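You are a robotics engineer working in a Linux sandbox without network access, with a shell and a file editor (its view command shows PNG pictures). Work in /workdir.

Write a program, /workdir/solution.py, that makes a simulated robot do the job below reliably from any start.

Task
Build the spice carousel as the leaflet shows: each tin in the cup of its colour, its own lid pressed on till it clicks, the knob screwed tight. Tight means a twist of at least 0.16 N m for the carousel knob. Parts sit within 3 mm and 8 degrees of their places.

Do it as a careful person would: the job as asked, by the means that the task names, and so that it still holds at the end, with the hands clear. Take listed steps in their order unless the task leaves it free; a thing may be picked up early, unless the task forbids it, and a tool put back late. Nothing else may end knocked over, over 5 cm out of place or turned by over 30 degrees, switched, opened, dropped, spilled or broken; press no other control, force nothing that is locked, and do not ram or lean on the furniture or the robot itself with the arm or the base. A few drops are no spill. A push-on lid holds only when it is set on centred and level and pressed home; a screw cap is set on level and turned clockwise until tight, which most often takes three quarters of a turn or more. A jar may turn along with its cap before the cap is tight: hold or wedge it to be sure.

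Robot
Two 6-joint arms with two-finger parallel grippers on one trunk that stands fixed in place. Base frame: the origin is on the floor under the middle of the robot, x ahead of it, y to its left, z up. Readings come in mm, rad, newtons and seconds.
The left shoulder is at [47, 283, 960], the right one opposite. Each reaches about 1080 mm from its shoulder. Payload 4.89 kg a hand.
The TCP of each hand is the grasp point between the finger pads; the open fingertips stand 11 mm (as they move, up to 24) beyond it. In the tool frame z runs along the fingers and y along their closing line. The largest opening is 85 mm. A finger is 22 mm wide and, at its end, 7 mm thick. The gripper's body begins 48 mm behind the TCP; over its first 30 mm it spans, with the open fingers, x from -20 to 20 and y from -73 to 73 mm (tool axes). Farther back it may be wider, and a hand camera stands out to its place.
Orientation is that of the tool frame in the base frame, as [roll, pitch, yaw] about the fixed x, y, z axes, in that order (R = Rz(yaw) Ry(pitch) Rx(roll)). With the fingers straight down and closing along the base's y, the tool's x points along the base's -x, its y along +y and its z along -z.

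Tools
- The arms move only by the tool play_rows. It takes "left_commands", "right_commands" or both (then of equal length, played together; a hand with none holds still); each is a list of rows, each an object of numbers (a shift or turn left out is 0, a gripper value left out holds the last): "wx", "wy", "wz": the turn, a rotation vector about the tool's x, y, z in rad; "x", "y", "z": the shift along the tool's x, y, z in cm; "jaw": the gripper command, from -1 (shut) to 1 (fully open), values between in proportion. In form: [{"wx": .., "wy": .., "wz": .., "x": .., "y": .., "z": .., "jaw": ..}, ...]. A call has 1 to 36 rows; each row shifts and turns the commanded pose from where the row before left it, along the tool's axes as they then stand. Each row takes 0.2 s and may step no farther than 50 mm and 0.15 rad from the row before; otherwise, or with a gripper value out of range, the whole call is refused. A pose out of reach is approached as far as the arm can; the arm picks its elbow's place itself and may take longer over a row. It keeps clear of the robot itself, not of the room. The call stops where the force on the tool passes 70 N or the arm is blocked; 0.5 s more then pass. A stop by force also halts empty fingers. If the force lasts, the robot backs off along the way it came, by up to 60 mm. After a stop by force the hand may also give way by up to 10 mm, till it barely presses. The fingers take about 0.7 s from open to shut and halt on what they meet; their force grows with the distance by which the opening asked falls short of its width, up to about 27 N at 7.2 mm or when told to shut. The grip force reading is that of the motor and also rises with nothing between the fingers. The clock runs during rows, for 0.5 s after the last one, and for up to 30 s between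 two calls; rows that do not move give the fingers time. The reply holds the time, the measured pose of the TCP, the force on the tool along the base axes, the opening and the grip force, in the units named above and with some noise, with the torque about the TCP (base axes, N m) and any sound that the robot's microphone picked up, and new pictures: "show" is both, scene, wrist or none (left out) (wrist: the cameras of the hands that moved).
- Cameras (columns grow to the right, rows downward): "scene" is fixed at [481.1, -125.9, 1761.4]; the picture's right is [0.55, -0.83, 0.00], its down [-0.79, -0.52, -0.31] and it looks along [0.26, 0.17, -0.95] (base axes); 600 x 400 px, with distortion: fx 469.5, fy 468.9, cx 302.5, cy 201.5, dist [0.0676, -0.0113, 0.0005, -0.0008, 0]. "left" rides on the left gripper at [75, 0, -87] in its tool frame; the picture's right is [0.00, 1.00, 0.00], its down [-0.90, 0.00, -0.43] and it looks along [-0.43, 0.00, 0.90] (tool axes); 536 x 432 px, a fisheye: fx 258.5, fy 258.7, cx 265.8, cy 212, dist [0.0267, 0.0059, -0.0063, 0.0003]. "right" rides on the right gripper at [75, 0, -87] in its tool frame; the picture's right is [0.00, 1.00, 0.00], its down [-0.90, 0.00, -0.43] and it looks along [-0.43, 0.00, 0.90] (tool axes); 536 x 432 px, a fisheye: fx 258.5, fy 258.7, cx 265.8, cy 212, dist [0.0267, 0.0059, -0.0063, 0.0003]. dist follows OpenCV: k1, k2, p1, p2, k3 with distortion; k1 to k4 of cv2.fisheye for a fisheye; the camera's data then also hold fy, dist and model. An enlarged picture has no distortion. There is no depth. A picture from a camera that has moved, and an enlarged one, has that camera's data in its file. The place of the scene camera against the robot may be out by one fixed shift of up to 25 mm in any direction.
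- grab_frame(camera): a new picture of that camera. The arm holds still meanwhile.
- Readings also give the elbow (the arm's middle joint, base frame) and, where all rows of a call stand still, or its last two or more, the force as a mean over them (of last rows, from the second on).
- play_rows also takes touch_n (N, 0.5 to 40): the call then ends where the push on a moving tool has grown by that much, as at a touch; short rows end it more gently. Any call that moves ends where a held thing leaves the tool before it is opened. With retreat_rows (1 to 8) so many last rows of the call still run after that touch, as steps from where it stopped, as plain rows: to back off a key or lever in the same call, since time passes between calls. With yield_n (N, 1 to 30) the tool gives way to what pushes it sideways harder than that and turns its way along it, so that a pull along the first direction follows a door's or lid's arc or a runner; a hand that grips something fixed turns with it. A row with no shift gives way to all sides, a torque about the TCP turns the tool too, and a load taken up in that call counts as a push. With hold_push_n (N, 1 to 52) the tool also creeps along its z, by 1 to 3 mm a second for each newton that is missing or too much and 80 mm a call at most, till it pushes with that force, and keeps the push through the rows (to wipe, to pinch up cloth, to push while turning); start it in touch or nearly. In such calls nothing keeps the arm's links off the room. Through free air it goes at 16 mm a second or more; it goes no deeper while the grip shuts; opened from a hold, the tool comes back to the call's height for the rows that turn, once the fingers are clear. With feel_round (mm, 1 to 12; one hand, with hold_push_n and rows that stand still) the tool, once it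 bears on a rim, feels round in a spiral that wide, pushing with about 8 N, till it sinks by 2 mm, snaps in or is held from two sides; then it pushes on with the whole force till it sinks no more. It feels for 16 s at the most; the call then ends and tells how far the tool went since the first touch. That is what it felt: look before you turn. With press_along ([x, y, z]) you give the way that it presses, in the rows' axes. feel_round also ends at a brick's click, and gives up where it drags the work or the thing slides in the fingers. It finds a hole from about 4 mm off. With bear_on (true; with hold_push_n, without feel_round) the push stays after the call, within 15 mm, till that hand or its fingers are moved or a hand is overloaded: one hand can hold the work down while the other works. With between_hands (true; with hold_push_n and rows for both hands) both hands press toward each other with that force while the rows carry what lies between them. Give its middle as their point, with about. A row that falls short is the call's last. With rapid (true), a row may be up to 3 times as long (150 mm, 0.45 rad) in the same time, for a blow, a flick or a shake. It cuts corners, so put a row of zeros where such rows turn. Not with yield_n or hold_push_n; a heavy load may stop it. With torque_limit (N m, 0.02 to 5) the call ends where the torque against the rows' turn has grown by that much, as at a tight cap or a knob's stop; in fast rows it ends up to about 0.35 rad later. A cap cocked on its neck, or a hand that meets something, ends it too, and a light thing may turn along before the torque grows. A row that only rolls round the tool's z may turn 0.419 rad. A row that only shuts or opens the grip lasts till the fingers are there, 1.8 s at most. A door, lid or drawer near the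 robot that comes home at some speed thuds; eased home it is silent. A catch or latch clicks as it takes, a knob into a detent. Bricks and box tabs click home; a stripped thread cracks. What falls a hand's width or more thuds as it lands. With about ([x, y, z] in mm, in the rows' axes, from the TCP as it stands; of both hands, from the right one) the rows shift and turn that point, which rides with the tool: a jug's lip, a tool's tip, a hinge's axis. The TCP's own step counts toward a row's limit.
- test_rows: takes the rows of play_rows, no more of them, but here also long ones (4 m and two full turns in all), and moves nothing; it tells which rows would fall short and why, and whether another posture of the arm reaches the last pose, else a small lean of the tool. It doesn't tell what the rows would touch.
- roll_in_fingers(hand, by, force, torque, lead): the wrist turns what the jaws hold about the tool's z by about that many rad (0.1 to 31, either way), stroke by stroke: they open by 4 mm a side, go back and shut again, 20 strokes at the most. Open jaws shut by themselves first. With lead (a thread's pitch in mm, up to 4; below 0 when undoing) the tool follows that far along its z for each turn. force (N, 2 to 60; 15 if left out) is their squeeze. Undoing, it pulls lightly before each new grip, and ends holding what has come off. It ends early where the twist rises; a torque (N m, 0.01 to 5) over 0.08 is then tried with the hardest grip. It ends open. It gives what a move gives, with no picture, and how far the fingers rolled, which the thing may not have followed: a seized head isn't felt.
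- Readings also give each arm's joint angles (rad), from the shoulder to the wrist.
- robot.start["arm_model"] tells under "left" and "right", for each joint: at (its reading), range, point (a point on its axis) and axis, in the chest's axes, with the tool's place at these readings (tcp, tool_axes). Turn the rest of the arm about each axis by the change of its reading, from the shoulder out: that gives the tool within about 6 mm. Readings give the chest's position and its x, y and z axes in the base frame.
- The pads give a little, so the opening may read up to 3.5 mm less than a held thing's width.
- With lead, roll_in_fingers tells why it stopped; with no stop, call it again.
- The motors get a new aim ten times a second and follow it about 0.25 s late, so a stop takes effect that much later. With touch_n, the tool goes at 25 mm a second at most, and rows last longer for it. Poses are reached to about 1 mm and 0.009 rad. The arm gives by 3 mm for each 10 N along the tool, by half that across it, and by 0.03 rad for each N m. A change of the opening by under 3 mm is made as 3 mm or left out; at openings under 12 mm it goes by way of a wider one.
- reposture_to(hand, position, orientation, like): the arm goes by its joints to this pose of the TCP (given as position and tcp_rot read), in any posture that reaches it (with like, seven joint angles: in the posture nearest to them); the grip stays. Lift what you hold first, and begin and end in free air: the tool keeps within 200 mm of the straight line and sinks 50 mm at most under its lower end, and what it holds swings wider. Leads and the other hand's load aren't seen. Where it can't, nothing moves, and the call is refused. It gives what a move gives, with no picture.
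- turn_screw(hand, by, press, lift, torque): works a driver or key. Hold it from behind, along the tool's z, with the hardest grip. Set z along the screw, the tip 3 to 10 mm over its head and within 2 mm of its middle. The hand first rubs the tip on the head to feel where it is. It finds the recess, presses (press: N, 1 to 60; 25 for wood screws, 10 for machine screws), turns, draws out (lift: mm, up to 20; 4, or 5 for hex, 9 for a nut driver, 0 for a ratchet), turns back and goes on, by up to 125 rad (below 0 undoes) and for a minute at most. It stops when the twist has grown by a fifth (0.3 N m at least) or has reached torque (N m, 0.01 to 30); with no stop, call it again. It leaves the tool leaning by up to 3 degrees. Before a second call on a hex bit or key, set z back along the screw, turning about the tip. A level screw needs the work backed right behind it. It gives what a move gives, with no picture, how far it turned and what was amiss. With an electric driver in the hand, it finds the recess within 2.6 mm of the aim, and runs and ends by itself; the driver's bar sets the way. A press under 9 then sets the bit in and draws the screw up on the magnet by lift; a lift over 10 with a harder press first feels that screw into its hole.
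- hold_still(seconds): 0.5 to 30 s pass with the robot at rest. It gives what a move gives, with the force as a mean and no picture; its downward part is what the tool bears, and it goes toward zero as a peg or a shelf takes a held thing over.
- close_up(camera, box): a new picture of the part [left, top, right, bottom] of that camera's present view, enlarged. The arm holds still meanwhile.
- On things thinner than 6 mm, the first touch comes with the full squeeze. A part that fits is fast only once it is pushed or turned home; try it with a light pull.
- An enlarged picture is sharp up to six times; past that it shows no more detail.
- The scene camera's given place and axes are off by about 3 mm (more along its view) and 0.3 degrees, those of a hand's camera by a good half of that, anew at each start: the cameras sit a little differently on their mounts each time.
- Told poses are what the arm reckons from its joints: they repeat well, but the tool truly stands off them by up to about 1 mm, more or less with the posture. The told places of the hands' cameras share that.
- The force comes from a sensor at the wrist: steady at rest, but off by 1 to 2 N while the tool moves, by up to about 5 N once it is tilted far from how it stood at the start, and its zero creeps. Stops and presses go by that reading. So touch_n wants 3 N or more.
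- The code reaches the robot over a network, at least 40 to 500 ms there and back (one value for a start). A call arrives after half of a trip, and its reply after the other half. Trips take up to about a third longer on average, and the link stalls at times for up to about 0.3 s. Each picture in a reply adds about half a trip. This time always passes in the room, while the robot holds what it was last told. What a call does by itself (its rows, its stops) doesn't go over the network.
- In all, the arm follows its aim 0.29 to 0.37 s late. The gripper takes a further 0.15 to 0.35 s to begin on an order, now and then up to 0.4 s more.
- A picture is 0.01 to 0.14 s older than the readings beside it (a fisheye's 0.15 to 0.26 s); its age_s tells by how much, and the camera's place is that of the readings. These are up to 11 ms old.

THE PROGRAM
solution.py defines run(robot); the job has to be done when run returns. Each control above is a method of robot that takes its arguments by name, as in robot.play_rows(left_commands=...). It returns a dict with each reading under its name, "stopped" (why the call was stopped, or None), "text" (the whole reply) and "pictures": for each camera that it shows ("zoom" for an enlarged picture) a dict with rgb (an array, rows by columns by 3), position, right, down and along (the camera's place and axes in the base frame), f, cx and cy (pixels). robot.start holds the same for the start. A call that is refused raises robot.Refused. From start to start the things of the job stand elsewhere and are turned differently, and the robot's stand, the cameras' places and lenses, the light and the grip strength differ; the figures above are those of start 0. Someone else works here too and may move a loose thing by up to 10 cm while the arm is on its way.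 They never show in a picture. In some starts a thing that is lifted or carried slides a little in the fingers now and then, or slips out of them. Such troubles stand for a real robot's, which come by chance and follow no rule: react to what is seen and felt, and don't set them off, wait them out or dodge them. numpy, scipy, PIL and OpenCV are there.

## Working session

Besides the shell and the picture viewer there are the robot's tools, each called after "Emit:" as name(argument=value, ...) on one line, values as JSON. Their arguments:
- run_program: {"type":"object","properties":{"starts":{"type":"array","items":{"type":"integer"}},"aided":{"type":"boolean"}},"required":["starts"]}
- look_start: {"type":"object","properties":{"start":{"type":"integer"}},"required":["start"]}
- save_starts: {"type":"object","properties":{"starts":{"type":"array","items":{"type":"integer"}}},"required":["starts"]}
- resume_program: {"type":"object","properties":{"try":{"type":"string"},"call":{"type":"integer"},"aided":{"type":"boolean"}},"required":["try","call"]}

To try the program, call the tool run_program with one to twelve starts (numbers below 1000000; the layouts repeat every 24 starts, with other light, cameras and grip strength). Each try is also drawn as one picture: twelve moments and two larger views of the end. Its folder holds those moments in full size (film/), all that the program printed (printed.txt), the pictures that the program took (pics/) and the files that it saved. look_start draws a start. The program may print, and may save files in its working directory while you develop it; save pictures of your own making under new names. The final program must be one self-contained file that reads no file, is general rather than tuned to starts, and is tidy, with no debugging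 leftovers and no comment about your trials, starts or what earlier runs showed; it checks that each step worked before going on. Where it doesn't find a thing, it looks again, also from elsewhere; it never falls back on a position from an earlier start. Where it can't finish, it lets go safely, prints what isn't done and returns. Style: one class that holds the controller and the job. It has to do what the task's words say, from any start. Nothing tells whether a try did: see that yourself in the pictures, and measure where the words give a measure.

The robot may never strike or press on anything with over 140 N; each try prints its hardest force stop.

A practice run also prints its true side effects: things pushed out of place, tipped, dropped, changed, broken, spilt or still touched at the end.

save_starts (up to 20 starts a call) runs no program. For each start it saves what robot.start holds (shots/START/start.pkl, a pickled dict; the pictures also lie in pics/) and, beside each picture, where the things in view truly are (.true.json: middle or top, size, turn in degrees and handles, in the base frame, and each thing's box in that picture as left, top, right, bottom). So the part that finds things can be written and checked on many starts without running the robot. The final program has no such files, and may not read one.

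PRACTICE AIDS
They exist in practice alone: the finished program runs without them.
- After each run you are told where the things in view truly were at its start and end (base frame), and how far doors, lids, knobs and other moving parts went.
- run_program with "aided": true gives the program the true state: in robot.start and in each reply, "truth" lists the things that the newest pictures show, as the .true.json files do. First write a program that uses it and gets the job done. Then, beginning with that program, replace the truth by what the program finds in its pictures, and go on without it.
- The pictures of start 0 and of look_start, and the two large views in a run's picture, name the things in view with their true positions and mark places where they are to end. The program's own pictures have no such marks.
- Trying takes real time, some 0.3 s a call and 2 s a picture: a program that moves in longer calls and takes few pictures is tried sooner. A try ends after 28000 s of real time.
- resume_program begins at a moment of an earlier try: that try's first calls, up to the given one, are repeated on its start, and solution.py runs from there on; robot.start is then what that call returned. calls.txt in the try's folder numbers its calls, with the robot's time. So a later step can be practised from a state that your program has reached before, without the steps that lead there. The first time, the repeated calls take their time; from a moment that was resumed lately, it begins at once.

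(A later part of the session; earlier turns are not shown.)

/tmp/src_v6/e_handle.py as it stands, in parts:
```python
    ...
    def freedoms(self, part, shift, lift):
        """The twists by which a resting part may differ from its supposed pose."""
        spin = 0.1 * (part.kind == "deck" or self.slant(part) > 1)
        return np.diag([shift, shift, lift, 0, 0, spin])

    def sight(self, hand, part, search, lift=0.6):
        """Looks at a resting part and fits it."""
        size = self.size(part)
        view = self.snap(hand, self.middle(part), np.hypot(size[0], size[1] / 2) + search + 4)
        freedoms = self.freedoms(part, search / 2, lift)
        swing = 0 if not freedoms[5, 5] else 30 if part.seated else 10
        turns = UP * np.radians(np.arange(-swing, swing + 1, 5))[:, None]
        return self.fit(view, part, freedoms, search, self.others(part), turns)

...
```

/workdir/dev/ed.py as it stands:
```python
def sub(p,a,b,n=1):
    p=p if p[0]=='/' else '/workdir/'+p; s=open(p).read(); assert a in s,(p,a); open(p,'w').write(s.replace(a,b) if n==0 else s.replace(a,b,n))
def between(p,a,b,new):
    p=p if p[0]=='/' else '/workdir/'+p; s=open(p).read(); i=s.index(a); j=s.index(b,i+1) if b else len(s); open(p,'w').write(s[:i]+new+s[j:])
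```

View /workdir/pics/m1.png

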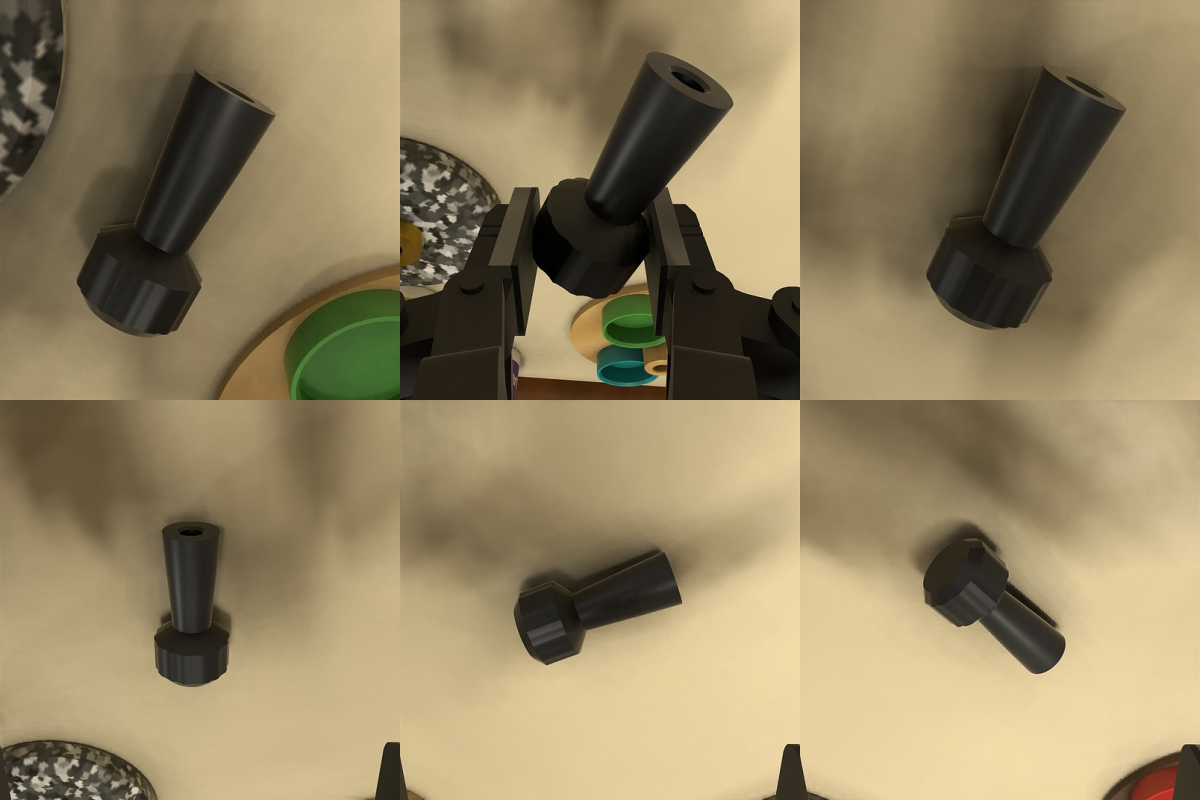

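```bash
cd /workdir/dev && python3 - <<'E'
from ed import sub
sub('src/e_handle.py','''        swing = 0 if not freedoms[5, 5] else 30 if part.seated else 10
''','''        swing = 30 if freedoms[5, 5] else 0
''',1)
E
cd /workdir && ./build.sh && cp solution.py /tmp/final_v4.py && rm -rf /tmp/src_v6 && cp -r src /tmp/src_v6 && md5sum solution.py
```

```text
c0e982ba1bfa830e9cbb63cbbdd2f6ab  solution.py
```

Emit:
run_program(starts=[36,37,38,39,40,41,42,43,44,45,46,47])

```text
start 36: the program ran to its end; ended at 931 s after 404 calls; force stops 0; side effects: none; picture: runs/034_start36/film.png
truly, at the start (base frame, mm): carousel foot middle [868.0, -84.0, 816.0], turned -91.0 degrees; thrust washer middle [670.0, -199.0, 744.0], turned 108.0 degrees; spacer tube middle [623.0, -238.0, 765.0], turned 77.0 degrees; herb deck middle [895.0, -290.0, 755.0], turned -76.0 degrees; thyme tin middle [741.0, 75.0, 764.0], turned -76.0 degrees; sage tin middle [711.0, -264.0, 766.0], turned -115.0 degrees; basil tin middle [660.0, -102.0, 766.0], turned -70.0 degrees; spice deck middle [880.0, 148.0, 755.0], turned -65.0 degrees; chili tin middle [798.0, 26.0, 764.0], turned 104.0 degrees; annatto tin middle [765.0, 246.0, 764.0], turned -140.0 degrees; mustard tin middle [742.0, -154.0, 766.0], turned 85.0 degrees; green tin lid middle [700.0, -3.0, 746.0], turned 1.0 degrees; red tin lid middle [683.0, 300.0, 746.0], turned -158.0 degrees; orange tin lid middle [701.0, 180.0, 746.0], turned -109.0 degrees; carousel knob middle [663.0, -378.0, 754.0], turned 1.0 degrees; thumb nut middle [700.0, 384.0, 751.0], turned -91.0 degrees
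truly, at the end (base frame, mm): carousel foot middle [804.0, -76.0, 816.0], turned -97.0 degrees; thrust washer middle [804.0, -77.0, 762.0], turned 142.0 degrees; spacer tube middle [803.0, -76.0, 822.0], turned 70.0 degrees; herb deck middle [804.0, -76.0, 782.0], turned -83.0 degrees; thyme tin middle [763.0, -81.0, 797.0], turned -79.0 degrees; sage tin middle [830.0, -109.0, 799.0], turned -122.0 degrees; basil tin middle [821.0, -37.0, 799.0], turned -77.0 degrees; spice deck middle [803.0, -76.0, 862.0], turned -80.0 degrees; chili tin middle [788.0, -115.0, 877.0], turned 96.0 degrees; annatto tin middle [844.0, -68.0, 877.0], turned -146.0 degrees; mustard tin middle [776.0, -44.0, 879.0], turned 60.0 degrees; green tin lid middle [763.0, -81.0, 819.0], turned -6.0 degrees; red tin lid middle [788.0, -115.0, 899.0], turned -153.0 degrees; orange tin lid middle [844.0, -68.0, 899.0], turned -117.0 degrees; carousel knob middle [804.0, -76.0, 910.0], turned -3.0 degrees; thumb nut middle [700.0, 384.0, 751.0], turned -91.0 degrees
Mishap at the step with the herb deck: the fingers missed the herb deck.
Mishap at the step with the green tin: the green tin slipped out of the fingers.
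The knob bears a twist of 0.27 N m.
The carousel is built.

start 37: the program ran to its end; ended at 794 s after 331 calls; force stops 0; side effects: none; picture: runs/034_start37/film.png
truly, at the start (base frame, mm): carousel foot middle [839.0, -76.0, 816.0], turned -98.0 degrees; thrust washer middle [781.0, -268.0, 744.0], turned 38.0 degrees; spacer tube middle [735.0, -207.0, 765.0], turned -52.0 degrees; herb deck middle [907.0, -319.0, 755.0], turned -52.0 degrees; thyme tin middle [708.0, 128.0, 764.0], turned -68.0 degrees; sage tin middle [657.0, -90.0, 766.0], turned -8.0 degrees; basil tin middle [665.0, -235.0, 766.0], turned -1.0 degrees; spice deck middle [898.0, 138.0, 755.0], turned -68.0 degrees; chili tin middle [749.0, 53.0, 764.0], turned -56.0 degrees; annatto tin middle [771.0, 203.0, 764.0], turned 15.0 degrees; mustard tin middle [773.0, -366.0, 766.0], turned -8.0 degrees; green tin lid middle [687.0, 13.0, 746.0], turned 40.0 degrees; red tin lid middle [638.0, 177.0, 746.0], turned -83.0 degrees; orange tin lid middle [684.0, 274.0, 746.0], turned 125.0 degrees; carousel knob middle [663.0, -370.0, 754.0], turned -17.0 degrees; thumb nut middle [700.0, 384.0, 751.0], turned -91.0 degrees
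truly, at the end (base frame, mm): carousel foot middle [767.0, -64.0, 816.0], turned -107.0 degrees; thrust washer middle [768.0, -64.0, 762.0], turned 58.0 degrees; spacer tube middle [767.0, -64.0, 822.0], turned -61.0 degrees; herb deck middle [768.0, -63.0, 782.0], turned -51.0 degrees; thyme tin middle [735.0, -89.0, 797.0], turned -72.0 degrees; sage tin middle [808.0, -79.0, 799.0], turned -10.0 degrees; basil tin middle [762.0, -21.0, 799.0], turned -11.0 degrees; spice deck middle [767.0, -64.0, 862.0], turned -51.0 degrees; chili tin middle [773.0, -105.0, 877.0], turned -65.0 degrees; annatto tin middle [799.0, -38.0, 877.0], turned 8.0 degrees; mustard tin middle [728.0, -49.0, 879.0], turned -15.0 degrees; green tin lid middle [735.0, -89.0, 819.0], turned 61.0 degrees; red tin lid middle [773.0, -105.0, 899.0], turned -95.0 degrees; orange tin lid middle [799.0, -38.0, 899.0], turned 118.0 degrees; carousel knob middle [767.0, -64.0, 910.0], turned -14.0 degrees; thumb nut middle [700.0, 384.0, 751.0], turned -91.0 degrees
The knob bears a twist of 0.29 N m.
The carousel is built.

start 38: the program ran to its end; ended at 1204 s after 513 calls; force stops 0; side effects: none; picture: runs/034_start38/film.png
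truly, at the start (base frame, mm): carousel foot middle [903.0, 93.0, 816.0], turned -91.0 degrees; thrust washer middle [698.0, -93.0, 744.0], turned 27.0 degrees; spacer tube middle [746.0, 68.0, 765.0], turned -48.0 degrees; herb deck middle [937.0, -138.0, 755.0], turned -143.0 degrees; thyme tin middle [767.0, 445.0, 764.0], turned 127.0 degrees; sage tin middle [698.0, -207.0, 766.0], turned -122.0 degrees; basil tin middle [784.0, 27.0, 766.0], turned 129.0 degrees; spice deck middle [936.0, 308.0, 755.0], turned -74.0 degrees; chili tin middle [749.0, 162.0, 764.0], turned -66.0 degrees; annatto tin middle [748.0, 339.0, 764.0], turned 42.0 degrees; mustard tin middle [753.0, -124.0, 766.0], turned -135.0 degrees; green tin lid middle [810.0, 221.0, 746.0], turned 47.0 degrees; red tin lid middle [697.0, 233.0, 746.0], turned -142.0 degrees; orange tin lid middle [656.0, 304.0, 746.0], turned -49.0 degrees; carousel knob middle [843.0, -58.0, 754.0], turned 70.0 degrees
truly, at the end (base frame, mm): carousel foot middle [769.0, 38.0, 816.0], turned -95.0 degrees; thrust washer middle [769.0, 37.0, 762.0], turned 39.0 degrees; spacer tube middle [768.0, 38.0, 822.0], turned -52.0 degrees; herb deck middle [769.0, 38.0, 782.0], turned -118.0 degrees; thyme tin middle [733.0, 58.0, 797.0], turned 124.0 degrees; sage tin middle [772.0, -4.0, 799.0], turned -136.0 degrees; basil tin middle [805.0, 60.0, 799.0], turned 125.0 degrees; spice deck middle [768.0, 38.0, 862.0], turned -116.0 degrees; chili tin middle [733.0, 15.0, 877.0], turned -49.0 degrees; annatto tin middle [805.0, 20.0, 877.0], turned 39.0 degrees; mustard tin middle [765.0, 80.0, 879.0], turned -138.0 degrees; green tin lid middle [733.0, 58.0, 819.0], turned 43.0 degrees; red tin lid middle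 [733.0, 15.0, 899.0], turned -144.0 degrees; orange tin lid middle [805.0, 20.0, 899.0], turned -42.0 degrees; carousel knob middle [769.0, 38.0, 910.0], turned -40.0 degrees; thumb nut middle [736.0, 560.0, 751.0], turned -91.0 degrees
Mishap at the step with the washer: the washer has slid too far in the fingers.
Mishap at the step with the washer: the washer slipped out of the fingers.
Mishap at the step with the red tin: the red tin slipped out of the fingers.
Mishap at the step with the orange lid: the orange lid slipped out of the fingers.
The knob bears a twist of 0.29 N m.
The carousel is built.

start 39: the program ran to its end; ended at 900 s after 364 calls; force stops 0; side effects: none; picture: runs/034_start39/film.png
truly, at the start (base frame, mm): carousel foot middle [857.0, 113.0, 816.0], turned -110.0 degrees; thrust washer middle [661.0, 97.0, 744.0], turned -154.0 degrees; spacer tube middle [636.0, -51.0, 765.0], turned -66.0 degrees; herb deck middle [895.0, -77.0, 755.0], turned -76.0 degrees; thyme tin middle [802.0, 255.0, 764.0], turned 111.0 degrees; sage tin middle [677.0, -109.0, 766.0], turned 43.0 degrees; basil tin middle [715.0, 35.0, 766.0], turned 130.0 degrees; spice deck middle [846.0, 386.0, 755.0], turned -40.0 degrees; chili tin middle [722.0, 284.0, 764.0], turned -64.0 degrees; annatto tin middle [729.0, 491.0, 764.0], turned -15.0 degrees; mustard tin middle [734.0, -41.0, 766.0], turned 141.0 degrees; green tin lid middle [658.0, 230.0, 746.0], turned 166.0 degrees; red tin lid middle [730.0, 161.0, 746.0], turned 9.0 degrees; orange tin lid middle [668.0, 403.0, 746.0], turned -83.0 degrees; carousel knob middle [720.0, -168.0, 754.0], turned -77.0 degrees; thumb nut middle [700.0, 596.0, 751.0], turned -91.0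 degrees
truly, at the end (base frame, mm): carousel foot middle [816.0, 73.0, 816.0], turned -116.0 degrees; thrust washer middle [817.0, 74.0, 762.0], turned -159.0 degrees; spacer tube middle [816.0, 74.0, 822.0], turned -73.0 degrees; herb deck middle [816.0, 74.0, 782.0], turned -60.0 degrees; thyme tin middle [780.0, 53.0, 797.0], turned 99.0 degrees; sage tin middle [852.0, 52.0, 799.0], turned 38.0 degrees; basil tin middle [817.0, 115.0, 799.0], turned 115.0 degrees; spice deck middle [815.0, 73.0, 862.0], turned -63.0 degrees; chili tin middle [813.0, 32.0, 877.0], turned -73.0 degrees; annatto tin middle [852.0, 92.0, 877.0], turned -23.0 degrees; mustard tin middle [780.0, 96.0, 879.0], turned 133.0 degrees; green tin lid middle [780.0, 53.0, 819.0], turned 159.0 degrees; red tin lid middle [813.0, 32.0, 899.0], turned 7.0 degrees; orange tin lid middle [852.0, 92.0, 899.0], turned -90.0 degrees; carousel knob middle [816.0, 73.0, 910.0], turned -132.0 degrees; thumb nut middle [700.0, 596.0, 751.0], turned -91.0 degrees
Mishap at the step with the green tin: the green tin is not where it was seen.
The knob bears a twist of 0.28 N m.
The carousel is built.

start 40: the program ran to its end; ended at 825 s after 344 calls; force stops 0; side effects: none; picture: runs/034_start40/film.png
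truly, at the start (base frame, mm): carousel foot middle [868.0, -84.0, 816.0], turned -91.0 degrees; thrust washer middle [661.0, -53.0, 744.0], turned 87.0 degrees; spacer tube middle [734.0, 61.0, 765.0], turned 110.0 degrees; herb deck middle [895.0, -290.0, 755.0], turned -76.0 degrees; thyme tin middle [811.0, 48.0, 764.0], turned 166.0 degrees; sage tin middle [650.0, -232.0, 766.0], turned 1.0 degrees; basil tin middle [771.0, -186.0, 766.0], turned -63.0 degrees; spice deck middle [906.0, 147.0, 755.0], turned -56.0 degrees; chili tin middle [739.0, -33.0, 764.0], turned -106.0 degrees; annatto tin middle [755.0, 235.0, 764.0], turned 43.0 degrees; mustard tin middle [705.0, -352.0, 766.0], turned 62.0 degrees; green tin lid middle [720.0, -126.0, 746.0], turned 162.0 degrees; red tin lid middle [658.0, 209.0, 746.0], turned 77.0 degrees; orange tin lid middle [671.0, 88.0, 746.0], turned -102.0 degrees; carousel knob middle [780.0, -381.0, 754.0], turned 37.0 degrees; thumb nut middle [700.0, 384.0, 751.0], turned -91.0 degrees
truly, at the end (base frame, mm): carousel foot middle [827.0, -75.0, 816.0], turned -97.0 degrees; thrust washer middle [827.0, -75.0, 762.0], turned 81.0 degrees; spacer tube middle [826.0, -75.0, 822.0], turned 104.0 degrees; herb deck middle [827.0, -75.0, 782.0], turned -81.0 degrees; thyme tin middle [786.0, -81.0, 797.0], turned 161.0 degrees; sage tin middle [853.0, -109.0, 799.0], turned -3.0 degrees; basil tin middle [843.0, -37.0, 799.0], turned -68.0 degrees; spice deck middle [826.0, -75.0, 862.0], turned -82.0 degrees; chili tin middle [811.0, -113.0, 877.0], turned -91.0 degrees; annatto tin middle [868.0, -69.0, 877.0], turned 37.0 degrees; mustard tin middle [801.0, -43.0, 879.0], turned 58.0 degrees; green tin lid middle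 [786.0, -81.0, 819.0], turned 157.0 degrees; red tin lid middle [811.0, -113.0, 899.0], turned 73.0 degrees; orange tin lid middle [868.0, -69.0, 899.0], turned -106.0 degrees; carousel knob middle [827.0, -75.0, 910.0], turned -51.0 degrees; thumb nut middle [700.0, 384.0, 751.0], turned -91.0 degrees
The knob bears a twist of 0.27 N m.
The carousel is built.

start 41: the program ran to its end; ended at 808 s after 328 calls; force stops 0; side effects: none; picture: runs/034_start41/film.png
truly, at the start (base frame, mm): carousel foot middle [868.0, 128.0, 816.0], turned -91.0 degrees; thrust washer middle [630.0, 15.0, 744.0], turned 67.0 degrees; spacer tube middle [805.0, -32.0, 765.0], turned 170.0 degrees; herb deck middle [907.0, -114.0, 755.0], turned 129.0 degrees; thyme tin middle [740.0, 298.0, 764.0], turned -24.0 degrees; sage tin middle [718.0, 211.0, 766.0], turned 63.0 degrees; basil tin middle [696.0, 87.0, 766.0], turned -77.0 degrees; spice deck middle [895.0, 354.0, 755.0], turned -73.0 degrees; chili tin middle [767.0, 17.0, 764.0], turned -127.0 degrees; annatto tin middle [760.0, 457.0, 764.0], turned -43.0 degrees; mustard tin middle [723.0, -65.0, 766.0], turned -73.0 degrees; green tin lid middle [636.0, 263.0, 746.0], turned 67.0 degrees; red tin lid middle [725.0, 530.0, 746.0], turned 124.0 degrees; orange tin lid middle [707.0, 370.0, 746.0], turned -139.0 degrees; carousel knob middle [628.0, 154.0, 754.0], turned -37.0 degrees; thumb nut middle [700.0, 596.0, 751.0], turned -91.0 degrees
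truly, at the end (base frame, mm): carousel foot middle [792.0, 122.0, 816.0], turned -103.0 degrees; thrust washer middle [793.0, 122.0, 762.0], turned 55.0 degrees; spacer tube middle [792.0, 123.0, 822.0], turned 159.0 degrees; herb deck middle [793.0, 122.0, 782.0], turned 168.0 degrees; thyme tin middle [802.0, 163.0, 797.0], turned -38.0 degrees; sage tin middle [752.0, 109.0, 799.0], turned 51.0 degrees; basil tin middle [824.0, 94.0, 799.0], turned -90.0 degrees; spice deck middle [793.0, 123.0, 862.0], turned 172.0 degrees; chili tin middle [760.0, 149.0, 877.0], turned -134.0 degrees; annatto tin middle [787.0, 82.0, 877.0], turned -50.0 degrees; mustard tin middle [831.0, 140.0, 879.0], turned -80.0 degrees; green tin lid middle [802.0, 163.0, 819.0], turned 54.0 degrees; red tin lid middle [760.0, 149.0, 899.0], turned 117.0 degrees; orange tin lid middle [787.0, 82.0, 899.0], turned -150.0 degrees; carousel knob middle [792.0, 122.0, 910.0], turned 12.0 degrees; tea towel middle [862.0, -524.0, 917.0], its own corners [[745.0, -689.0, 915.0], [750.0, -688.0, 917.0], [749.0, -681.0, 918.0], [749.0, -676.0, 920.0]], 27% lying open
The knob bears a twist of 0.27 N m.
The carousel is built.

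start 42: the program ran to its end; ended at 913 s after 391 calls; force stops 0; side effects: none; picture: runs/034_start42/film.png
truly, at the start (base frame, mm): carousel foot middle [868.0, -13.0, 816.0], turned -91.0 degrees; thrust washer middle [655.0, -258.0, 744.0], turned -55.0 degrees; spacer tube middle [815.0, -105.0, 765.0], turned -51.0 degrees; herb deck middle [895.0, -219.0, 755.0], turned -76.0 degrees; thyme tin middle [775.0, 124.0, 764.0], turned -120.0 degrees; sage tin middle [750.0, -282.0, 766.0], turned -92.0 degrees; basil tin middle [763.0, -136.0, 766.0], turned -126.0 degrees; spice deck middle [901.0, 213.0, 755.0], turned -70.0 degrees; chili tin middle [734.0, 46.0, 764.0], turned -61.0 degrees; annatto tin middle [757.0, 348.0, 764.0], turned -70.0 degrees; mustard tin middle [662.0, -28.0, 766.0], turned 28.0 degrees; green tin lid middle [623.0, 70.0, 746.0], turned -79.0 degrees; red tin lid middle [685.0, 277.0, 746.0], turned -77.0 degrees; orange tin lid middle [719.0, 184.0, 746.0], turned -35.0 degrees; carousel knob middle [682.0, -112.0, 754.0], turned 76.0 degrees; thumb nut middle [700.0, 454.0, 751.0], turned -91.0 degrees
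truly, at the end (base frame, mm): carousel foot middle [810.0, -16.0, 816.0], turned -97.0 degrees; thrust washer middle [810.0, -16.0, 762.0], turned -60.0 degrees; spacer tube middle [810.0, -16.0, 822.0], turned -58.0 degrees; herb deck middle [811.0, -16.0, 782.0], turned -70.0 degrees; thyme tin middle [772.0, -30.0, 797.0], turned -127.0 degrees; sage tin middle [843.0, -42.0, 799.0], turned -94.0 degrees; basil tin middle [818.0, 24.0, 799.0], turned -131.0 degrees; spice deck middle [810.0, -16.0, 862.0], turned -72.0 degrees; chili tin middle [801.0, -56.0, 877.0], turned -66.0 degrees; annatto tin middle [849.0, -3.0, 877.0], turned -75.0 degrees; mustard tin middle [779.0, 11.0, 879.0], turned 24.0 degrees; green tin lid middle [772.0, -30.0, 819.0], turned -71.0 degrees; red tin lid middle [801.0, -56.0, 899.0], turned -81.0 degrees; orange tin lid middle [849.0, -3.0, 899.0], turned -41.0 degrees; carousel knob middle [810.0, -16.0, 910.0], turned 96.0 degrees; thumb nut middle [700.0, 454.0, 751.0], turned -91.0 degrees
Mishap at the step with the green tin: the green tin is not where it was seen.
Mishap at the step with the spice deck: the spice deck slipped out of the fingers.
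The knob bears a twist of 0.29 N m.
The carousel is built.

start 43: the program ran to its end; ended at 911 s after 341 calls; force stops 0; side effects: none; picture: runs/034_start43/film.png
truly, at the start (base frame, mm): carousel foot middle [838.0, 126.0, 816.0], turned -95.0 degrees; thrust washer middle [604.0, -108.0, 744.0], turned -134.0 degrees; spacer tube middle [635.0, -67.0, 765.0], turned 169.0 degrees; herb deck middle [864.0, -164.0, 755.0], turned -90.0 degrees; thyme tin middle [767.0, -17.0, 764.0], turned -163.0 degrees; sage tin middle [652.0, -157.0, 766.0], turned 80.0 degrees; basil tin middle [677.0, -1.0, 766.0], turned 67.0 degrees; spice deck middle [893.0, 344.0, 755.0], turned -136.0 degrees; chili tin middle [672.0, 416.0, 764.0], turned -100.0 degrees; annatto tin middle [628.0, 92.0, 764.0], turned 133.0 degrees; mustard tin middle [722.0, -94.0, 766.0], turned -92.0 degrees; green tin lid middle [714.0, 236.0, 746.0], turned 168.0 degrees; red tin lid middle [785.0, 419.0, 746.0], turned -25.0 degrees; orange tin lid middle [651.0, 303.0, 746.0], turned -77.0 degrees; carousel knob middle [721.0, -220.0, 754.0], turned 123.0 degrees; thumb nut middle [665.0, 560.0, 751.0], turned -91.0 degrees
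truly, at the end (base frame, mm): carousel foot middle [745.0, 91.0, 816.0], turned -117.0 degrees; thrust washer middle [745.0, 91.0, 762.0], turned -136.0 degrees; spacer tube middle [745.0, 91.0, 822.0], turned 147.0 degrees; herb deck middle [745.0, 91.0, 782.0], turned -72.0 degrees; thyme tin middle [704.0, 78.0, 797.0], turned 175.0 degrees; sage tin middle [776.0, 63.0, 799.0], turned 58.0 degrees; basil tin middle [753.0, 133.0, 799.0], turned 45.0 degrees; spice deck middle [744.0, 91.0, 862.0], turned -72.0 degrees; chili tin middle [734.0, 51.0, 877.0], turned -123.0 degrees; annatto tin middle [783.0, 104.0, 877.0], turned 110.0 degrees; mustard tin middle [713.0, 119.0, 879.0], turned -114.0 degrees; green tin lid middle [704.0, 78.0, 819.0], turned 156.0 degrees; red tin lid middle [734.0, 51.0, 899.0], turned -48.0 degrees; orange tin lid middle [783.0, 104.0, 899.0], turned -99.0 degrees; carousel knob middle [745.0, 91.0, 910.0], turned 54.0 degrees; tea towel middle [827.0, -560.0, 917.0], its own corners [[710.0, -725.0, 915.0], [715.0, -723.0, 917.0], [714.0, -716.0, 918.0], [714.0, -712.0, 920.0]], 27% lying open
The knob bears a twist of 0.29 N m.
The carousel is built.

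start 44: the program ran to its end; ended at 1004 s after 408 calls; force stops 0; side effects: none; picture: runs/034_start44/film.png
truly, at the start (base frame, mm): carousel foot middle [868.0, -13.0, 816.0], turned -91.0 degrees; thrust washer middle [665.0, -165.0, 744.0], turned 63.0 degrees; spacer tube middle [782.0, -94.0, 765.0], turned 145.0 degrees; herb deck middle [895.0, -219.0, 755.0], turned -76.0 degrees; thyme tin middle [820.0, 111.0, 764.0], turned -121.0 degrees; sage tin middle [729.0, -275.0, 766.0], turned -79.0 degrees; basil tin middle [705.0, 19.0, 766.0], turned -143.0 degrees; spice deck middle [914.0, 205.0, 755.0], turned -49.0 degrees; chili tin middle [648.0, -75.0, 764.0], turned 165.0 degrees; annatto tin middle [813.0, 316.0, 764.0], turned 126.0 degrees; mustard tin middle [745.0, -194.0, 766.0], turned -73.0 degrees; green tin lid middle [735.0, 87.0, 746.0], turned -45.0 degrees; red tin lid middle [666.0, 314.0, 746.0], turned -134.0 degrees; orange tin lid middle [684.0, 139.0, 746.0], turned -85.0 degrees; carousel knob middle [640.0, -257.0, 754.0], turned 52.0 degrees; thumb nut middle [700.0, 454.0, 751.0], turned -91.0 degrees
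truly, at the end (base frame, mm): carousel foot middle [804.0, -10.0, 816.0], turned -98.0 degrees; thrust washer middle [804.0, -10.0, 762.0], turned 65.0 degrees; spacer tube middle [804.0, -11.0, 822.0], turned 138.0 degrees; herb deck middle [804.0, -11.0, 782.0], turned -72.0 degrees; thyme tin middle [765.0, -24.0, 797.0], turned -76.0 degrees; sage tin middle [836.0, -39.0, 799.0], turned -82.0 degrees; basil tin middle [813.0, 31.0, 799.0], turned -109.0 degrees; spice deck middle [803.0, -10.0, 862.0], turned -70.0 degrees; chili tin middle [796.0, -51.0, 877.0], turned 160.0 degrees; annatto tin middle [843.0, 5.0, 877.0], turned 124.0 degrees; mustard tin middle [771.0, 17.0, 879.0], turned -79.0 degrees; green tin lid middle [765.0, -24.0, 819.0], turned -42.0 degrees; red tin lid middle [796.0, -51.0, 899.0], turned -143.0 degrees; orange tin lid middle [843.0, 5.0, 899.0], turned -92.0 degrees; carousel knob middle [804.0, -10.0, 910.0], turned 25.0 degrees; thumb nut middle [700.0, 454.0, 751.0], turned -91.0 degrees
Mishap at the step with the orange tin: the orange tin slipped out of the fingers.
Mishap at the step with the orange tin: the orange tin is not where it was seen.
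The knob bears a twist of 0.26 N m.
The carousel is built.

start 45: the program ran to its end; ended at 913 s after 345 calls; force stops 0; side effects: none; picture: runs/034_start45/film.png
truly, at the start (base frame, mm): carousel foot middle [832.0, 22.0, 816.0], turned -91.0 degrees; thrust washer middle [688.0, -50.0, 744.0], turned -30.0 degrees; spacer tube middle [607.0, -90.0, 765.0], turned -158.0 degrees; herb deck middle [859.0, -183.0, 755.0], turned -76.0 degrees; thyme tin middle [716.0, 293.0, 764.0], turned 48.0 degrees; sage tin middle [704.0, -230.0, 766.0], turned -102.0 degrees; basil tin middle [583.0, 78.0, 766.0], turned 42.0 degrees; spice deck middle [866.0, 227.0, 755.0], turned -76.0 degrees; chili tin middle [728.0, 98.0, 764.0], turned -53.0 degrees; annatto tin middle [643.0, 346.0, 764.0], turned -150.0 degrees; mustard tin middle [746.0, -105.0, 766.0], turned -93.0 degrees; green tin lid middle [646.0, 168.0, 746.0], turned -18.0 degrees; red tin lid middle [602.0, 233.0, 746.0], turned -15.0 degrees; orange tin lid middle [786.0, 367.0, 746.0], turned 91.0 degrees; carousel knob middle [632.0, -145.0, 754.0], turned 42.0 degrees; thumb nut middle [665.0, 490.0, 751.0], turned -91.0 degrees
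truly, at the end (base frame, mm): carousel foot middle [780.0, 1.0, 816.0], turned -117.0 degrees; thrust washer middle [781.0, 1.0, 762.0], turned -56.0 degrees; spacer tube middle [780.0, 1.0, 822.0], turned 175.0 degrees; herb deck middle [780.0, 1.0, 782.0], turned -52.0 degrees; thyme tin middle [746.0, -25.0, 797.0], turned 12.0 degrees; sage tin middle [819.0, -15.0, 799.0], turned -129.0 degrees; basil tin middle [775.0, 43.0, 799.0], turned 15.0 degrees; spice deck middle [780.0, 1.0, 862.0], turned -48.0 degrees; chili tin middle [788.0, -40.0, 877.0], turned -81.0 degrees; annatto tin middle [812.0, 28.0, 877.0], turned 174.0 degrees; mustard tin middle [740.0, 14.0, 879.0], turned -129.0 degrees; green tin lid middle [746.0, -25.0, 819.0], turned -65.0 degrees; red tin lid middle [788.0, -40.0, 899.0], turned -43.0 degrees; orange tin lid middle [812.0, 28.0, 899.0], turned 65.0 degrees; carousel knob middle [780.0, 1.0, 910.0], turned -47.0 degrees; thumb nut middle [665.0, 490.0, 751.0], turned -91.0 degrees
Mishap at the step with the foot: the foot is not where it was seen.
The knob bears a twist of 0.28 N m.
The carousel is built.

start 46: the program ran to its end; ended at 975 s after 400 calls; force stops 0; side effects: none; picture: runs/034_start46/film.png
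truly, at the start (base frame, mm): carousel foot middle [925.0, -29.0, 816.0], turned -60.0 degrees; thrust washer middle [721.0, -130.0, 744.0], turned 157.0 degrees; spacer tube middle [759.0, -65.0, 765.0], turned 17.0 degrees; herb deck middle [930.0, -254.0, 755.0], turned -76.0 degrees; thyme tin middle [691.0, -4.0, 764.0], turned 171.0 degrees; sage tin middle [673.0, -247.0, 766.0], turned 152.0 degrees; basil tin middle [818.0, -149.0, 766.0], turned 107.0 degrees; spice deck middle [917.0, 206.0, 755.0], turned -56.0 degrees; chili tin middle [743.0, 102.0, 764.0], turned 155.0 degrees; annatto tin middle [709.0, 326.0, 764.0], turned 134.0 degrees; mustard tin middle [776.0, -284.0, 766.0], turned -111.0 degrees; green tin lid middle [737.0, 209.0, 746.0], turned 172.0 degrees; red tin lid middle [791.0, 274.0, 746.0], turned -47.0 degrees; orange tin lid middle [686.0, 144.0, 746.0], turned -131.0 degrees; carousel knob middle [713.0, -341.0, 754.0], turned -89.0 degrees; thumb nut middle [735.0, 419.0, 751.0], turned -91.0 degrees
truly, at the end (base frame, mm): carousel foot middle [797.0, 22.0, 816.0], turned -71.0 degrees; thrust washer middle [797.0, 21.0, 762.0], turned 147.0 degrees; spacer tube middle [797.0, 21.0, 822.0], turned 8.0 degrees; herb deck middle [798.0, 21.0, 782.0], turned -71.0 degrees; thyme tin middle [759.0, 8.0, 797.0], turned 163.0 degrees; sage tin middle [829.0, -7.0, 799.0], turned 144.0 degrees; basil tin middle [806.0, 63.0, 799.0], turned 93.0 degrees; spice deck middle [796.0, 22.0, 862.0], turned -73.0 degrees; chili tin middle [786.0, -19.0, 877.0], turned 146.0 degrees; annatto tin middle [836.0, 34.0, 877.0], turned 127.0 degrees; mustard tin middle [766.0, 50.0, 879.0], turned -118.0 degrees; green tin lid middle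 [759.0, 8.0, 819.0], turned 159.0 degrees; red tin lid middle [786.0, -19.0, 899.0], turned -56.0 degrees; orange tin lid middle [836.0, 34.0, 899.0], turned -142.0 degrees; carousel knob middle [797.0, 22.0, 910.0], turned -138.0 degrees; thumb nut middle [735.0, 419.0, 751.0], turned -91.0 degrees
Mishap at the step with the purple tin: the purple tin slipped out of the fingers.
Mishap at the step with the green lid: the fingers missed the green lid.
The knob bears a twist of 0.30 N m.
The carousel is built.

start 47: the program ran to its end; ended at 1052 s after 420 calls; force stops 0; side effects: none; picture: runs/034_start47/film.png
truly, at the start (base frame, mm): carousel foot middle [897.0, 96.0, 816.0], turned -95.0 degrees; thrust washer middle [717.0, 146.0, 744.0], turned 108.0 degrees; spacer tube middle [826.0, 204.0, 765.0], turned 128.0 degrees; herb deck middle [930.0, -113.0, 755.0], turned -76.0 degrees; thyme tin middle [682.0, 6.0, 764.0], turned 84.0 degrees; sage tin middle [817.0, -196.0, 766.0], turned -131.0 degrees; basil tin middle [797.0, -8.0, 766.0], turned -75.0 degrees; spice deck middle [920.0, 322.0, 755.0], turned -72.0 degrees; chili tin middle [751.0, 215.0, 764.0], turned -91.0 degrees; annatto tin middle [743.0, 347.0, 764.0], turned -22.0 degrees; mustard tin middle [753.0, -107.0, 766.0], turned -102.0 degrees; green tin lid middle [755.0, 55.0, 746.0], turned 56.0 degrees; red tin lid middle [816.0, 422.0, 746.0], turned -50.0 degrees; orange tin lid middle [697.0, 293.0, 746.0], turned 131.0 degrees; carousel knob middle [674.0, -146.0, 754.0], turned 7.0 degrees; thumb nut middle [735.0, 561.0, 751.0], turned -91.0 degrees
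truly, at the end (base frame, mm): carousel foot middle [792.0, 93.0, 816.0], turned -107.0 degrees; thrust washer middle [792.0, 93.0, 762.0], turned 93.0 degrees; spacer tube middle [792.0, 93.0, 822.0], turned 115.0 degrees; herb deck middle [792.0, 93.0, 782.0], turned -65.0 degrees; thyme tin middle [754.0, 76.0, 797.0], turned 73.0 degrees; sage tin middle [827.0, 69.0, 799.0], turned 9.0 degrees; basil tin middle [797.0, 135.0, 799.0], turned -84.0 degrees; spice deck middle [792.0, 94.0, 862.0], turned -64.0 degrees; chili tin middle [789.0, 52.0, 877.0], turned -113.0 degrees; annatto tin middle [830.0, 112.0, 877.0], turned -31.0 degrees; mustard tin middle [758.0, 117.0, 879.0], turned -114.0 degrees; green tin lid middle [754.0, 76.0, 819.0], turned 44.0 degrees; red tin lid middle [789.0, 52.0, 899.0], turned -62.0 degrees; orange tin lid middle [830.0, 112.0, 899.0], turned 115.0 degrees; carousel knob middle [792.0, 93.0, 910.0], turned -50.0 degrees; thumb nut middle [735.0, 561.0, 751.0], turned -91.0 degrees
Mishap at the step with the orange tin: the orange tin slipped out of the fingers.
Mishap at the step with the orange lid: the orange lid has slid too far in the fingers.
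The knob bears a twist of 0.30 N m.
The carousel is built.
```

```bash
cd /workdir && python3 - <<'E'
import numpy as np, cv2
# foot xy, herb turn, spice turn, basil, thyme, sage, chili, annatto, mustard
D={36:((804,-76),-83,-80,(821,-37),(763,-81),(830,-109),(788,-115),(844,-68),(776,-44)),
37:((767,-64),-51,-51,(762,-21),(735,-89),(808,-79),(773,-105),(799,-38),(728,-49)),
38:((769,38),-118,-116,(805,60),(733,58),(772,-4),(733,15),(805,20),(765,80)),
39:((816,73),-60,-63,(817,115),(780,53),(852,52),(813,32),(852,92),(780,96)),
40:((827,-75),-81,-82,(843,-37),(786,-81),(853,-109),(811,-113),(868,-69),(801,-43)),
41:((792,122),168,172,(824,94),(802,163),(752,109),(760,149),(787,82),(831,140)),
42:((810,-16),-70,-72,(818,24),(772,-30),(843,-42),(801,-56),(849,-3),(779,11)),
43:((745,91),-72,-72,(753,133),(704,78),(776,63),(734,51),(783,104),(713,119)),
44:((804,-10),-72,-70,(813,31),(765,-24),(836,-39),(796,-51),(843,5),(771,17)),
45:((780,1),-52,-48,(775,43),(746,-25),(819,-15),(788,-40),(812,28),(740,14)),
46:((797,22),-71,-73,(806,63),(759,8),(829,-7),(786,-19),(836,34),(766,50)),
47:((792,93),-65,-64,(797,135),(754,76),(827,69),(789,52),(830,112),(758,117))}
for n,(c,h,s,*T) in D.items():
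    A=np.radians([h+150,h+270,h+30,s+330,s+90,s+210]); e=np.linalg.norm(np.array(T)-c-42*np.c_[np.cos(A),np.sin(A)],axis=1)
    print(n,'stagger error',s-h,'worst tin offset %.1f'%e.max())
ims=[]
for n in D:
    im=cv2.imread(f'runs/034_start{n}/film.png')[400:600,960:1280].copy(); cv2.putText(im,str(n),(270,20),0,.6,(255,255,255),2); ims.append(im)
cv2.imwrite('pics/m1.png',np.vstack([np.hstack(ims[i:i+4]) for i in (0,4,8)]))
E
```

```text
36 stagger error 3 worst tin offset 1.7
37 stagger error 0 worst tin offset 2.2
38 stagger error 2 worst tin offset 1.8
39 stagger error -3 worst tin offset 1.4
40 stagger error -1 worst tin offset 1.5
41 stagger error 4 worst tin offset 2.3
42 stagger error -2 worst tin offset 1.5
43 stagger error 0 worst tin offset 2.5
44 stagger error 2 worst tin offset 1.4
45 stagger error 4 worst tin offset 1.4
46 stagger error -2 worst tin offset 1.7
47 stagger error 1 worst tin offset 1.3
```

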